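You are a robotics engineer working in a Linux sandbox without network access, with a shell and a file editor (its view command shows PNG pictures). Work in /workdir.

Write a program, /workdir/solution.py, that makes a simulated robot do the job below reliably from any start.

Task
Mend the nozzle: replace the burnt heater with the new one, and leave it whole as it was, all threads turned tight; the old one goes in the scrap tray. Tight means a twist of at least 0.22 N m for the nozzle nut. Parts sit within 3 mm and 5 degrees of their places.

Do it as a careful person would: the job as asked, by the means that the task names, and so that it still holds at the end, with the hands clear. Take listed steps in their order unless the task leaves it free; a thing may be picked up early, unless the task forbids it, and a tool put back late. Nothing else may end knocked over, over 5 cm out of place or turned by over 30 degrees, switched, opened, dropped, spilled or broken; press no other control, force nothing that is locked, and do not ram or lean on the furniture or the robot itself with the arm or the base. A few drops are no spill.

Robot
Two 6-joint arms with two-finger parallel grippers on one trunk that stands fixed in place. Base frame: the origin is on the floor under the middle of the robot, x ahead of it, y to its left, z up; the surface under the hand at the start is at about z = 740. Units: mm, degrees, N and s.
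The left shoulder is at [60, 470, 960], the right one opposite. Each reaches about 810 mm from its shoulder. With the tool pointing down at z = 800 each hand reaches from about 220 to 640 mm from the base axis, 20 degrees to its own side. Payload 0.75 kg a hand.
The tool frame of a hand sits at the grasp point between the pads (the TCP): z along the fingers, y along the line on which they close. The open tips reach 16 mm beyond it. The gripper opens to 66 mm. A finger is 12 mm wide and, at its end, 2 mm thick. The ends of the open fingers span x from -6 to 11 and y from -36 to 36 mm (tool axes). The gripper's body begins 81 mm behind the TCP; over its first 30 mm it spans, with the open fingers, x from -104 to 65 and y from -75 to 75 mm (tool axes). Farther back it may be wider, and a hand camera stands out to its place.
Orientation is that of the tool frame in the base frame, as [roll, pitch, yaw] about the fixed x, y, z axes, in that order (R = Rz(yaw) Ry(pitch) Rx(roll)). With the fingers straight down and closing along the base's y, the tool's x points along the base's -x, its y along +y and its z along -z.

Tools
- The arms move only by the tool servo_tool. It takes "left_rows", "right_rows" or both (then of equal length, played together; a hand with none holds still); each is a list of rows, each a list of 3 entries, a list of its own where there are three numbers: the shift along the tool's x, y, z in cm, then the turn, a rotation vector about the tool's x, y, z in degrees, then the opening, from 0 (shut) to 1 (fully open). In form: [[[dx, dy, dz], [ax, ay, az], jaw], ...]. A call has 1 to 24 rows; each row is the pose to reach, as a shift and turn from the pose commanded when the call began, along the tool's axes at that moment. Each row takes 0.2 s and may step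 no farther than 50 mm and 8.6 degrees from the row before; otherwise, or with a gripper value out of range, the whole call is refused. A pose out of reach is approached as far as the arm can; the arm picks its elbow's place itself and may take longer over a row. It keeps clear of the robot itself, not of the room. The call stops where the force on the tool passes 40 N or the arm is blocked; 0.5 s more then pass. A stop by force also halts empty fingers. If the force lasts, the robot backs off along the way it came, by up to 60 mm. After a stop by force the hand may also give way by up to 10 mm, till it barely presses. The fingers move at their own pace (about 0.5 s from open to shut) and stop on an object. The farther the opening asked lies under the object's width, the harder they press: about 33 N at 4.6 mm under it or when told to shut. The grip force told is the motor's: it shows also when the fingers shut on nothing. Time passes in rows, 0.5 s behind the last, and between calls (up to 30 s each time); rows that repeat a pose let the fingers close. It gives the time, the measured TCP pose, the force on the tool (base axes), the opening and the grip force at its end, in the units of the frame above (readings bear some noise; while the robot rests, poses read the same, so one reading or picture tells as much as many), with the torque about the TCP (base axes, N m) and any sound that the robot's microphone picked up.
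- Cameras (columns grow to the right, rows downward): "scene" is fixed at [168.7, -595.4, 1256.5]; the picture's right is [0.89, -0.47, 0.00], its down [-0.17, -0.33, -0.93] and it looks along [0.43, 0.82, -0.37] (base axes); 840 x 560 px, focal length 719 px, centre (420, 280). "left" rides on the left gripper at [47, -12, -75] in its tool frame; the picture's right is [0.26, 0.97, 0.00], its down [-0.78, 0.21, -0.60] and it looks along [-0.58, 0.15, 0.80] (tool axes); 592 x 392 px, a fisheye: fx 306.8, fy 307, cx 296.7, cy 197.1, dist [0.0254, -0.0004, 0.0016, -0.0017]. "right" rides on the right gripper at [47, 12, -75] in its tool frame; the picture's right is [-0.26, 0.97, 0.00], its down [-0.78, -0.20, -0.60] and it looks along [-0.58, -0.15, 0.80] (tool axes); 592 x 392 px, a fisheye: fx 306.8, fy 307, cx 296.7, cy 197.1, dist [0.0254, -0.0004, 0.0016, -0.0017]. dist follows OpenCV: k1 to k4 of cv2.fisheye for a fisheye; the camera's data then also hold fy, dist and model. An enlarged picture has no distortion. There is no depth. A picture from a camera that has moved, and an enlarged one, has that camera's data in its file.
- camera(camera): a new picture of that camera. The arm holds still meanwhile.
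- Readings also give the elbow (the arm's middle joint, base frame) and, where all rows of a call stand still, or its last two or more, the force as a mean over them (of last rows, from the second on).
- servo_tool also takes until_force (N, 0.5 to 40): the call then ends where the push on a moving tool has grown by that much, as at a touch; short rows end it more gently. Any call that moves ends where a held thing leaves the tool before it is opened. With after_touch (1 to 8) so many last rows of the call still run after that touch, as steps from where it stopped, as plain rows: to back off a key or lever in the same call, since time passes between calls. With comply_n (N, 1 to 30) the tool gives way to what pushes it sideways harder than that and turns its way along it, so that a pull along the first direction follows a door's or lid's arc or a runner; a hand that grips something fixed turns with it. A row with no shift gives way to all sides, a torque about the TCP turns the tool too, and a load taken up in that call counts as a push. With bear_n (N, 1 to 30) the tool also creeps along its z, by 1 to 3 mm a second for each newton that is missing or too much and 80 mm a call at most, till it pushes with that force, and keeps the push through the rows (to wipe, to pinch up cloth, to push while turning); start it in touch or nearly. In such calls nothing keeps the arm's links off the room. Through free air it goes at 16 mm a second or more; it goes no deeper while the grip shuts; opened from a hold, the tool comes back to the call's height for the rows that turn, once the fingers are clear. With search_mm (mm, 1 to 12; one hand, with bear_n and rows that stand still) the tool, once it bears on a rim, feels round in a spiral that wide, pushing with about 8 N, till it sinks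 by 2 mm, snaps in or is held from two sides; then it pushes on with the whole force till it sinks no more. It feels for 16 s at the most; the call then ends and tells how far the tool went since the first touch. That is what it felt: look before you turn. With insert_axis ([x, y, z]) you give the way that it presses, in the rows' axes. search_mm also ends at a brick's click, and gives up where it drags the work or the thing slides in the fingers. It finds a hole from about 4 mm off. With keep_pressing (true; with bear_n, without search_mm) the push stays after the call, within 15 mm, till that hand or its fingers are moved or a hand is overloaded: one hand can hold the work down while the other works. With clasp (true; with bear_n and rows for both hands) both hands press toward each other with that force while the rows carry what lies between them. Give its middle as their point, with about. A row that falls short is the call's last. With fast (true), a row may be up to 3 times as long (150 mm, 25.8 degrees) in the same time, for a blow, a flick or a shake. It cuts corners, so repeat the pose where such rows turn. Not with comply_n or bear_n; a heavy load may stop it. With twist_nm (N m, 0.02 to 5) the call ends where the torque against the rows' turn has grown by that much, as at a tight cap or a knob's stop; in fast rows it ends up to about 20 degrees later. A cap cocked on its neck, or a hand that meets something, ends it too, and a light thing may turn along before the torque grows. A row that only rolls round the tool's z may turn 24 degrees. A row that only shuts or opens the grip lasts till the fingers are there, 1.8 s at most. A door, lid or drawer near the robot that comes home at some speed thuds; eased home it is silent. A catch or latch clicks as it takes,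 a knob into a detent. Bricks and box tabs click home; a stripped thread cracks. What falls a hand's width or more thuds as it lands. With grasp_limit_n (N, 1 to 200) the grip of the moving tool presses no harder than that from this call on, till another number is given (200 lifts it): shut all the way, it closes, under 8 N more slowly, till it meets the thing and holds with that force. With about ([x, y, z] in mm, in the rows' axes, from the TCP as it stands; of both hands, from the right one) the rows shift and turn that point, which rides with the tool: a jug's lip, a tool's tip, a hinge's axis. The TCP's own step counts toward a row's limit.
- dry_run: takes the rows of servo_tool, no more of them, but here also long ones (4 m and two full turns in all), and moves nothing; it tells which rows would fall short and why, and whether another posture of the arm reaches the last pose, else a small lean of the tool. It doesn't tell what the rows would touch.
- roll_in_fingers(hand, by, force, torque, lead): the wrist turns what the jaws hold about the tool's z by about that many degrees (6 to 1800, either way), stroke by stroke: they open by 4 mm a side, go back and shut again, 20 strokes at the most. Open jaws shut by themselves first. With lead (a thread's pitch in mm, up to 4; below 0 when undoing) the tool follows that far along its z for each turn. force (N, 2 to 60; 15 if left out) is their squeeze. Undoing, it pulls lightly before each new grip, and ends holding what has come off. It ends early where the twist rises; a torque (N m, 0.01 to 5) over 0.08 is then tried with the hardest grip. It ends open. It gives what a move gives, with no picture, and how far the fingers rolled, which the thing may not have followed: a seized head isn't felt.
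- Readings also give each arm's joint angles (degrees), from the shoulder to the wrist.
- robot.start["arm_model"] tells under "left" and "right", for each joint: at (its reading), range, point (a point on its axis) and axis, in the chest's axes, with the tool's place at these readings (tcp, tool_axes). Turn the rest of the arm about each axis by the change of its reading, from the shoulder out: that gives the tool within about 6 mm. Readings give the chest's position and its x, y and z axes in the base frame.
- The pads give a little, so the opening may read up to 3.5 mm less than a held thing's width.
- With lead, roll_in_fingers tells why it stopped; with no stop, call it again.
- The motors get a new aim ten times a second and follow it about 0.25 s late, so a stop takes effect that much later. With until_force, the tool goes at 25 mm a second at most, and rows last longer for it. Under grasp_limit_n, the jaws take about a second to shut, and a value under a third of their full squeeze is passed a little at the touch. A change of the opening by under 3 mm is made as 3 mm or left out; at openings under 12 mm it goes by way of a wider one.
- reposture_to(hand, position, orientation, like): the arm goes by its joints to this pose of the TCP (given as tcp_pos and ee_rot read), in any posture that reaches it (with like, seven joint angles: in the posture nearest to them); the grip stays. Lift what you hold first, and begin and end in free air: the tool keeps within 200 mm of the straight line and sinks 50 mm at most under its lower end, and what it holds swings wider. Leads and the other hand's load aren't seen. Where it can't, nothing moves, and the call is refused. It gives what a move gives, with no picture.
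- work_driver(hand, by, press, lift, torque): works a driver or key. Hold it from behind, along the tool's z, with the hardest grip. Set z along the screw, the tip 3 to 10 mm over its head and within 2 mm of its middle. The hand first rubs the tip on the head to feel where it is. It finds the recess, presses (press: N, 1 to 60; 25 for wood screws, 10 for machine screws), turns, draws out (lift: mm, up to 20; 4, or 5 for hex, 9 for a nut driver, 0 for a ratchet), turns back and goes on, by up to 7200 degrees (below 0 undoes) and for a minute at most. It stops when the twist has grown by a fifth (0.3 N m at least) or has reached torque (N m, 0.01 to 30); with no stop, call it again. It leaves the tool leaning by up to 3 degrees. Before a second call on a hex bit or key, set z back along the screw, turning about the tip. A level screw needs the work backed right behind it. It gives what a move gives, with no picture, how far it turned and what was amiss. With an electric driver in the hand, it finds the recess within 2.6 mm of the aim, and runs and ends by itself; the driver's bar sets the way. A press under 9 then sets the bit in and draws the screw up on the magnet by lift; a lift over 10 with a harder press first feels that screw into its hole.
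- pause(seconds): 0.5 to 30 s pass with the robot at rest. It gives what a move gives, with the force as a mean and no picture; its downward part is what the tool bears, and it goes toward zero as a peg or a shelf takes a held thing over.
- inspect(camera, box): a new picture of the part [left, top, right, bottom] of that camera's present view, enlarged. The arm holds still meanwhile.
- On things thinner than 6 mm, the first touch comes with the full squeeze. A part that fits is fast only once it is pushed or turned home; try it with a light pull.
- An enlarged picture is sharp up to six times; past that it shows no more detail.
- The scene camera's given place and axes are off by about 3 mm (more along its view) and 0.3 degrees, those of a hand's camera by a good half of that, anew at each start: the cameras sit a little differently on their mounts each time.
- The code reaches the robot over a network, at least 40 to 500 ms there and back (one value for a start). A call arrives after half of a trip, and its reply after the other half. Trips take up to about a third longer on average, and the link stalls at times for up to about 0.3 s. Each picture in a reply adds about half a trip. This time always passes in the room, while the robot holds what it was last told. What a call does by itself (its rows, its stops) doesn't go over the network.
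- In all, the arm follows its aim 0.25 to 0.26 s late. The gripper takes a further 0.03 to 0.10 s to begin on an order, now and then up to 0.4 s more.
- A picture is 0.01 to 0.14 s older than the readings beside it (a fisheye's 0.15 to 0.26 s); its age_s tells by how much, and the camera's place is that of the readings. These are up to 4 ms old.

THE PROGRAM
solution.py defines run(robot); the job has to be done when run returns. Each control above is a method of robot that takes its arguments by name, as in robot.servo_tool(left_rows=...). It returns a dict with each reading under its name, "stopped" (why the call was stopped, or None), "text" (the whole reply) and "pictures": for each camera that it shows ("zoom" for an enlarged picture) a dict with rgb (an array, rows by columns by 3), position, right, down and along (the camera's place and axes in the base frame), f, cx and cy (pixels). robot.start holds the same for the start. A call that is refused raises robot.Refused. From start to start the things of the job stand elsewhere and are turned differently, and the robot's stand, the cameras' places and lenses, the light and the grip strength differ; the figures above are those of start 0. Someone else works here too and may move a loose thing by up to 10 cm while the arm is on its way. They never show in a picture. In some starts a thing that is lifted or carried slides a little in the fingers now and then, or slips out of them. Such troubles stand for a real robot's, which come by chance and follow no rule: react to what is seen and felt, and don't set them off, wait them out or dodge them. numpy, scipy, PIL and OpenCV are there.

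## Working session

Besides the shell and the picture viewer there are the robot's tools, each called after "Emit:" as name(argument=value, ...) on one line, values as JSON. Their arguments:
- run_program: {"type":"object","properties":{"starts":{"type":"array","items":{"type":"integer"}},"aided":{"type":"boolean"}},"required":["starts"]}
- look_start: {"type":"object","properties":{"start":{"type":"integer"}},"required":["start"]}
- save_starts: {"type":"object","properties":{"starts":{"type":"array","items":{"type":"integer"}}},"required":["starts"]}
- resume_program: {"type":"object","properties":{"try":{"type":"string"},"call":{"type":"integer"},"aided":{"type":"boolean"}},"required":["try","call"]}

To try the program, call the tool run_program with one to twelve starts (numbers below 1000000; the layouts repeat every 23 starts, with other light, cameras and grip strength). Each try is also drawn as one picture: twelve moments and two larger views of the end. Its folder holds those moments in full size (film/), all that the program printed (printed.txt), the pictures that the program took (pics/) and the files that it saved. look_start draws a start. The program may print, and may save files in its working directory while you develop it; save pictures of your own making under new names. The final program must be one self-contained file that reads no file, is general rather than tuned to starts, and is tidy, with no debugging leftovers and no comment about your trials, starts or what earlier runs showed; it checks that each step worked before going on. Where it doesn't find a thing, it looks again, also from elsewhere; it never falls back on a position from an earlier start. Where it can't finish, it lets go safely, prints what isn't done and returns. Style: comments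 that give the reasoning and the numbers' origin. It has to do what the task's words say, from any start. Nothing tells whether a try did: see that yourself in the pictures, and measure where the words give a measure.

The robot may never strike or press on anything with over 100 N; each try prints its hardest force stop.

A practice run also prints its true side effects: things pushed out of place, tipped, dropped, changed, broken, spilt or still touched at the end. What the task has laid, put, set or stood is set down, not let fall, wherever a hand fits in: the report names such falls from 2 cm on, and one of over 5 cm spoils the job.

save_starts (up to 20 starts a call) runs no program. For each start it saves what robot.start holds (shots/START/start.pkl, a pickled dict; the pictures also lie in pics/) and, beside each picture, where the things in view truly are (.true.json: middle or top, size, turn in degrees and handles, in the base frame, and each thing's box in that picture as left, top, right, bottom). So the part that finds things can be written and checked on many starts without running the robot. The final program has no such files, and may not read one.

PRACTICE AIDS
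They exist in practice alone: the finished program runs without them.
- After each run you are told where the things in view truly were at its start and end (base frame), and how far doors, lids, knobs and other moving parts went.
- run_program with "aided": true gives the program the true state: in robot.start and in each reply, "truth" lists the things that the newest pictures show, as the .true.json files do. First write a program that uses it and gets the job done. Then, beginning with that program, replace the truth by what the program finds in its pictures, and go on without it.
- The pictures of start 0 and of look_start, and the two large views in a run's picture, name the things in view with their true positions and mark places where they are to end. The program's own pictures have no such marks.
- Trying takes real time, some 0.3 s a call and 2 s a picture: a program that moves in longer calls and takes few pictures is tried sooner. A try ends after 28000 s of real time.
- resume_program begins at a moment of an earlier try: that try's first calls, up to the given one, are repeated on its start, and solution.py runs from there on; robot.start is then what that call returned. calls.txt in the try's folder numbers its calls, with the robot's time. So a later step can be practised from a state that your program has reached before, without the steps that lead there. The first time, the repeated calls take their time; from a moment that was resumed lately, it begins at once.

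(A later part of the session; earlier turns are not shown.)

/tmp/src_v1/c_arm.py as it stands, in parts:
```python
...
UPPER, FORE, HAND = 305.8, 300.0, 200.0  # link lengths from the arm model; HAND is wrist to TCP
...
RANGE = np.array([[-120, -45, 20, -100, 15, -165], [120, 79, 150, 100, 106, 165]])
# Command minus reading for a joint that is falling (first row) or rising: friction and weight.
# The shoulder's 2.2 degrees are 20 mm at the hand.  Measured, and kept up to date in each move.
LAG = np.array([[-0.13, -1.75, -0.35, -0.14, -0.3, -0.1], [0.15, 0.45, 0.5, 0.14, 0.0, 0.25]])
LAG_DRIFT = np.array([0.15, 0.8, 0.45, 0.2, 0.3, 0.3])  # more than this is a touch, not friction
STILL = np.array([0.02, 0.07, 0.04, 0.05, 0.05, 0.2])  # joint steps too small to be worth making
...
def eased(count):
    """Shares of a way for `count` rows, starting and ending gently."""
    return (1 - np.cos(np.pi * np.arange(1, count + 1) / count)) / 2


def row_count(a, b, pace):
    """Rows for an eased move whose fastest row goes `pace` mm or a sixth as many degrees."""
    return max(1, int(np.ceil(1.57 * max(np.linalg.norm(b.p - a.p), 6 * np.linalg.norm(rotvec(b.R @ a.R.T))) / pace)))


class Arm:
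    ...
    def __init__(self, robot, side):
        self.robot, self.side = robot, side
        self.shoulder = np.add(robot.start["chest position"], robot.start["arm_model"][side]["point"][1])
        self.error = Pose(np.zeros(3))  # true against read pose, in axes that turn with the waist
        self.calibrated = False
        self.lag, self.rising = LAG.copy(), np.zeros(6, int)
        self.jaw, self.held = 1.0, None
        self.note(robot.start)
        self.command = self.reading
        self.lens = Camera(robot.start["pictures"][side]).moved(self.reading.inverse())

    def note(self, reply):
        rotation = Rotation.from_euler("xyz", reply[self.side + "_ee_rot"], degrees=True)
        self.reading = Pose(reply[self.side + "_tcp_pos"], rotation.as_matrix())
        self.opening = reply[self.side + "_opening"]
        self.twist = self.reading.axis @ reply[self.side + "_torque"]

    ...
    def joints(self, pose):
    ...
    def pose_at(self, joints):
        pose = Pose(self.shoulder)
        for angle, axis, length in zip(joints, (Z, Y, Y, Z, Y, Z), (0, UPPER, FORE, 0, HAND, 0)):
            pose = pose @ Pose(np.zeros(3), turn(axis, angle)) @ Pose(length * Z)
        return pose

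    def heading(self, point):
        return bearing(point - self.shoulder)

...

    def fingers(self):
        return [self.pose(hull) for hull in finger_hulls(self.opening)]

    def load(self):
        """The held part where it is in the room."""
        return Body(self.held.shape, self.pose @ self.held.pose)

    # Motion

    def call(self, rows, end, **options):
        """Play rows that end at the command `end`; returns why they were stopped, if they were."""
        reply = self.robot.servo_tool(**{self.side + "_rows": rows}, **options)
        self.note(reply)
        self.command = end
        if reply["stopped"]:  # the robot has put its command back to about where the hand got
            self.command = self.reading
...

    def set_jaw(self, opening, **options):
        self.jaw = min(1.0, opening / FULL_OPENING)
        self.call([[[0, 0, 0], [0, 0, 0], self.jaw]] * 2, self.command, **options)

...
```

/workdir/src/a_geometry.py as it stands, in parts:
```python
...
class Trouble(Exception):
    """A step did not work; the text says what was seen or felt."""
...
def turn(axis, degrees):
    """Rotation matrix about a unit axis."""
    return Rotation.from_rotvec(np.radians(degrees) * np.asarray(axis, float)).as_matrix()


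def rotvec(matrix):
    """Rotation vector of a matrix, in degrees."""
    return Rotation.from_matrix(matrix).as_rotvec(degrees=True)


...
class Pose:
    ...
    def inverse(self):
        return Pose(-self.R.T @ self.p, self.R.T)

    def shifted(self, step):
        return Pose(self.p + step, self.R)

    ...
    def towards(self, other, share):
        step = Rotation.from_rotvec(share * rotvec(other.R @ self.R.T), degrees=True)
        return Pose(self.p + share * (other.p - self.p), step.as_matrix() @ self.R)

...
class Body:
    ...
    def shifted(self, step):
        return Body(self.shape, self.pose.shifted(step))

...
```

View /tmp/m.png

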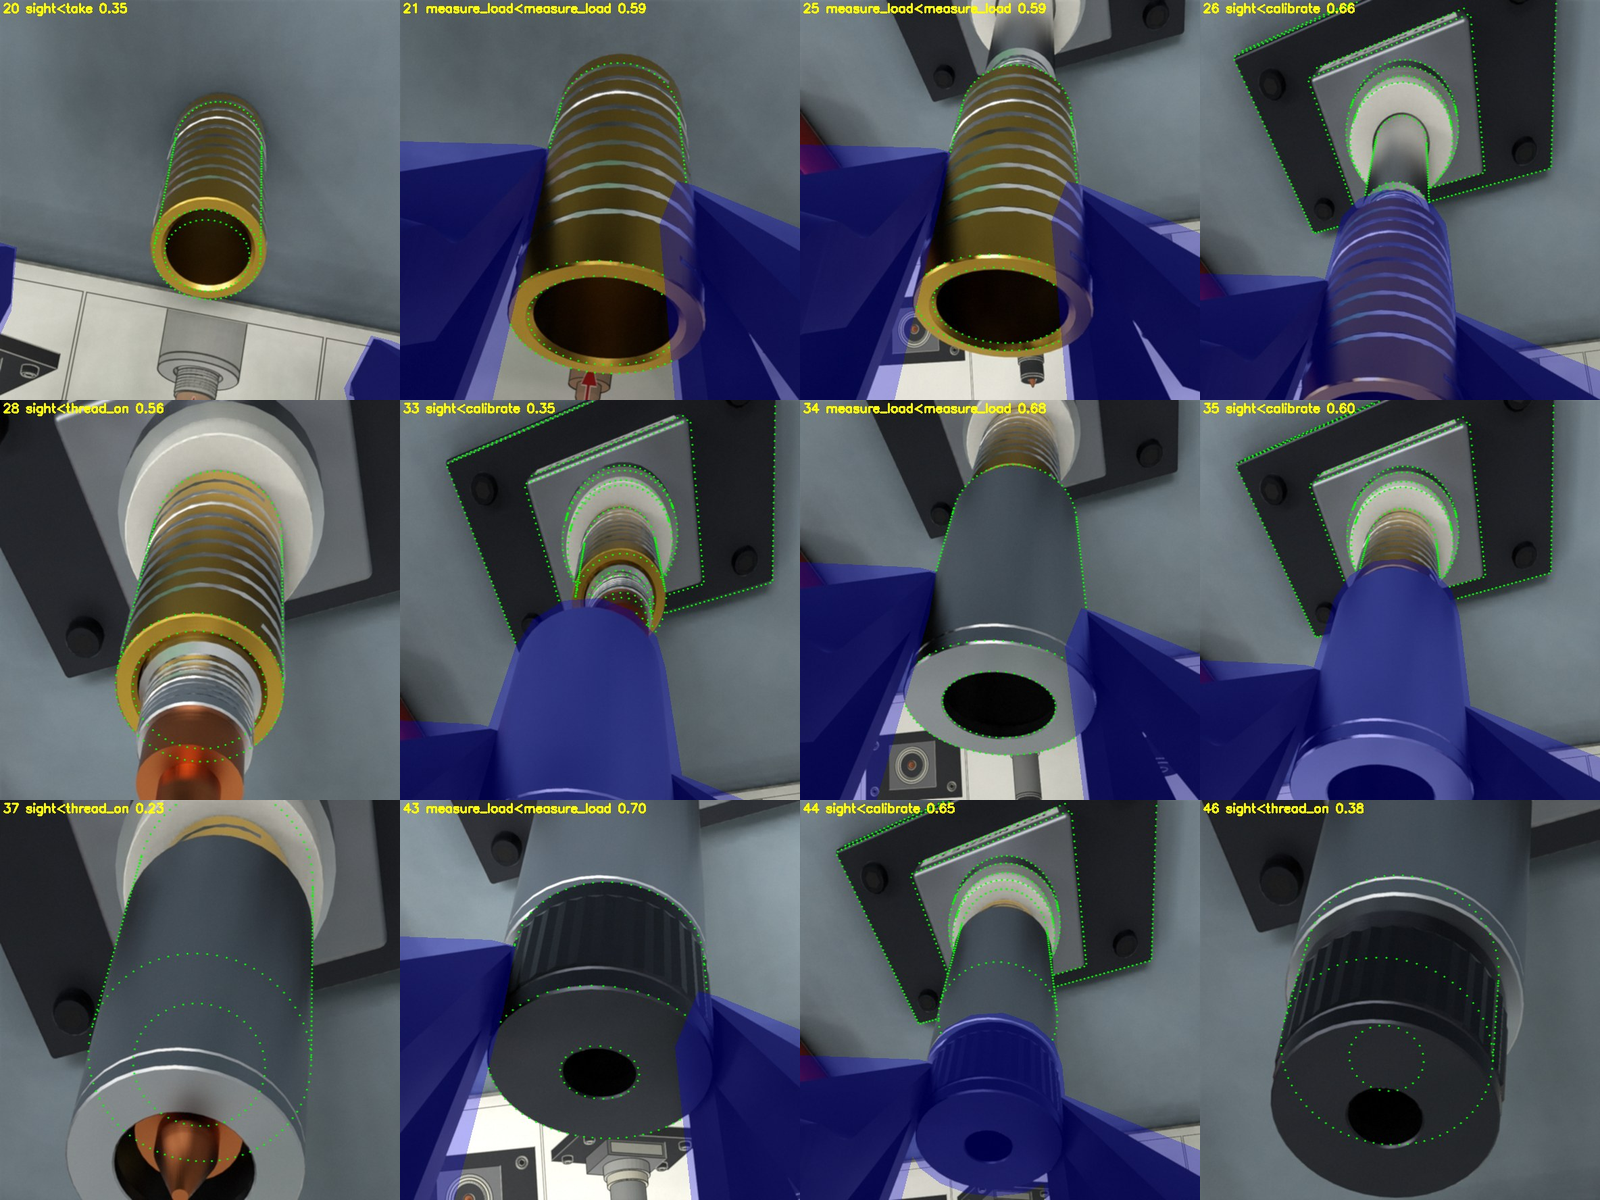

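```bash
cd /workdir && python3 - <<'E'
import pickle,numpy as np
for s in range(20):
    st=pickle.load(open(f'shots/{s}/start.pkl','rb'))
    print(s, st['left_tcp_pos'], st['right_tcp_pos'], st['chest position'], np.round(st['pictures']['scene']['position']))
E
python3 - <<'E'
import re
p='/workdir/src/c_arm.py'; s=open(p).read()
a=s.index('# Command minus reading for a joint'); b=s.index('STILL = ')
s=s[:a]+'''# Command minus reading for a joint that is falling (first row) or rising: friction and weight.
# The shoulder's 2.2 degrees are 20 mm at the hand.
LAG = np.array([[-0.13, -1.75, -0.35, -0.14, -0.3, -0.1], [0.15, 0.45, 0.5, 0.14, 0.0, 0.25]])
'''+s[b:]
s=s.replace('''        self.lag, self.rising = LAG.copy(), np.zeros(6, int)
''','')
a=s.index('    # Motion'); b=s.index('    def set_jaw')
s=s[:a]+'''    def holds(self):
        """Whether the opening fits the held part.  The pads give, so it reads about 1 mm under the width."""
        return self.held is not None and abs(self.opening - (2 * self.held.shape.radius - 1)) < 2.5

    # Motion

    def call(self, rows, end, **options):
        """Play rows that end at the command `end`; returns why they were stopped, if they were."""
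        try:
            reply = self.robot.servo_tool(**{self.side + "_rows": rows}, **options)
        except self.robot.Refused as refusal:
            raise Trouble(f"the {self.side} arm refused a move: {refusal}") from refusal
        self.note(reply)
        self.command = end
        if reply["stopped"]:  # the robot has put its command back to about where the hand got
            self.command = self.reading
        return reply["stopped"]

    def send(self, commands):
        steps = [self.command]
        for pose in commands:  # no row may go over 50 mm or 8.6 degrees
            last, count = steps[-1], row_count(steps[-1], pose, 75)
            steps += [last.towards(pose, (k + 1) / count) for k in range(count)]
        for first in range(1, len(steps), 24):
            part = steps[first:first + 24]
            shifts = [self.command.inverse() @ pose for pose in part]
            stopped = self.call([[(s.p / 10).tolist(), rotvec(s.R).tolist(), self.jaw] for s in shifts], part[-1])
            if stopped:
                raise Trouble(f"the {self.side} arm was stopped: {stopped}")

    def lags(self, joints):
        lag = LAG.copy()
        wrist = UPPER * np.sin(np.radians(joints[1])) + FORE * np.sin(np.radians(joints[1] + joints[2]))
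        lag[0, 1] = np.interp(wrist, [240, 455, 560], [-1.3, -1.9, -2.6])
        return lag

    def follow(self, aims):
        """Run through joint angles, each joint led by the lag that belongs to its direction."""
        at = self.joints(self.reading)
        lag, commands = self.joints(self.command) - at, []
        for aim in aims:
            moving = np.abs(aim - at) > STILL
            lag = np.where(moving, np.where(aim > at, *self.lags(aim)[::-1]), lag)
            if not commands:  # take up the friction first, so that all joints start together
                commands.append(at + lag)
            at = np.where(moving, aim, at)
            commands.append(at + lag)
        self.send([self.pose_at(joints) for joints in commands + commands[-1:]])

    def line(self, start, goal, pace):
        return [self.aim(start.towards(goal, share)) for share in eased(row_count(start, goal, pace))]

    def move(self, *goals, pace=18.0):
        """Go through true poses in straight lines."""
        self.follow([aim for a, b in zip((self.pose, *goals), goals) for aim in self.line(a, b, pace)])

    def settle(self, goal, within):
        """Come down on a pose till the hand is within so many millimetres of it sideways.

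        Most of a miss is chance, so the hand mainly tries again; only what the tries have
        in common is offset, soonest in height.  The waist alone can be nudged reliably.
        """
        waist, misses, trim = turn(Z, self.heading(goal.p)), [], np.zeros(3)
        for _ in range(7):
            miss = waist.T @ (goal.p - self.pose.p)
            if abs(miss[2]) < 2 and np.hypot(miss[0], miss[1]) < within:
                return
            if abs(miss[2]) < 2 and abs(miss[0]) < 0.8 * within:
                self.move(self.pose.shifted(miss[1] * waist @ Y))
                continue
            aim = goal.shifted(waist @ trim)
            self.move(*([aim] if miss[2] < -8 else [aim.shifted(10 * Z), aim]), pace=8)
            misses.append(waist.T @ (aim.p - self.pose.p))
            trim = np.sum(misses, axis=0) / (len(misses) + np.array([2, 2, 0.5]))

    def press(self, goal, depth):
        """Lower the hand to `depth` mm under a pose; how far above that pose it was held up.

        The soft arm pushes with about 0.8 N for each millimetre that it falls short.
        """
        self.move(goal.shifted(-depth * Z), pace=6)
        return self.pose.p[2] - goal.p[2]

    def relax(self):
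        """Put the command in the middle of the friction, where the hand pushes on nothing."""
        at = self.joints(self.reading)
        self.send([self.pose_at(at + self.lags(at).mean(0))])

'''+s[b:]
open(p,'w').write(s)
E
```

```text
0 [395.6, 329.6, 1045.2] [289.0, -25.0, 1043.7] [-0.0, -0.1, 959.9] [ 169. -595. 1256.]
1 [310.8, 171.3, 1095.7] [274.0, -96.2, 1102.9] [0.0, 0.1, 960.0] [  285. -1082.  1259.]
2 [285.3, 50.4, 1044.0] [294.4, -196.8, 1097.4] [-0.1, -0.0, 960.0] [ 207.  562. 1233.]
3 [316.0, 160.4, 1045.9] [276.7, -88.6, 1080.5] [0.1, -0.1, 960.0] [ 132. -721. 1157.]
4 [299.3, 292.4, 1108.7] [288.8, -25.3, 1043.8] [-0.0, 0.1, 960.1] [ 112. -561. 1135.]
5 [291.8, 201.5, 1142.7] [282.8, -63.5, 1044.0] [-0.0, -0.0, 960.1] [ 175. -750. 1196.]
6 [356.8, 218.9, 1068.6] [282.2, -67.8, 1102.2] [-0.0, -0.0, 960.1] [  180. -1041.  1281.]
7 [289.7, 18.8, 1043.3] [329.6, -257.8, 1103.5] [0.1, -0.0, 960.0] [-223.  248. 1208.]
8 [281.3, 73.1, 1090.3] [402.5, -260.9, 1045.5] [-0.1, 0.0, 960.1] [ 167. -877. 1265.]
9 [307.7, 176.6, 1114.8] [340.8, -95.6, 1044.6] [0.0, -0.1, 959.9] [ 175. -735. 1093.]
10 [354.2, 223.3, 1045.4] [285.4, -48.6, 1044.3] [-0.1, -0.0, 960.0] [ 532. -765. 1178.]
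11 [292.7, 199.4, 1133.2] [340.1, -100.0, 1044.4] [-0.1, -0.2, 960.0] [ 469.  848. 1147.]
12 [399.6, 308.4, 1083.1] [289.4, -12.4, 1043.7] [0.2, -0.0, 959.9] [ 340.  968. 1197.]
13 [360.0, 213.1, 1045.4] [279.4, -77.0, 1068.1] [-0.1, -0.1, 959.9] [ 167. -657. 1306.]
14 [303.5, 182.1, 1116.1] [282.0, -67.8, 1096.8] [-0.1, 0.1, 959.8] [ 269.  897. 1233.]
15 [392.2, 260.6, 1045.6] [278.0, -83.2, 1090.4] [-0.1, 0.1, 960.0] [ 161. -790. 1095.]
16 [422.2, 375.4, 1069.8] [285.4, -49.7, 1044.1] [-0.1, -0.2, 960.1] [ 179.  857. 1232.]
17 [284.5, 54.2, 1043.5] [303.2, -183.2, 1086.0] [0.0, 0.1, 959.9] [  -95. -1152.  1183.]
18 [368.7, 332.1, 1092.6] [289.9, -13.4, 1043.5] [0.1, 0.1, 960.1] [-374. -633. 1162.]
19 [285.9, 210.2, 1135.9] [287.5, -34.2, 1043.3] [0.0, 0.0, 959.9] [-147. -392. 1154.]
```

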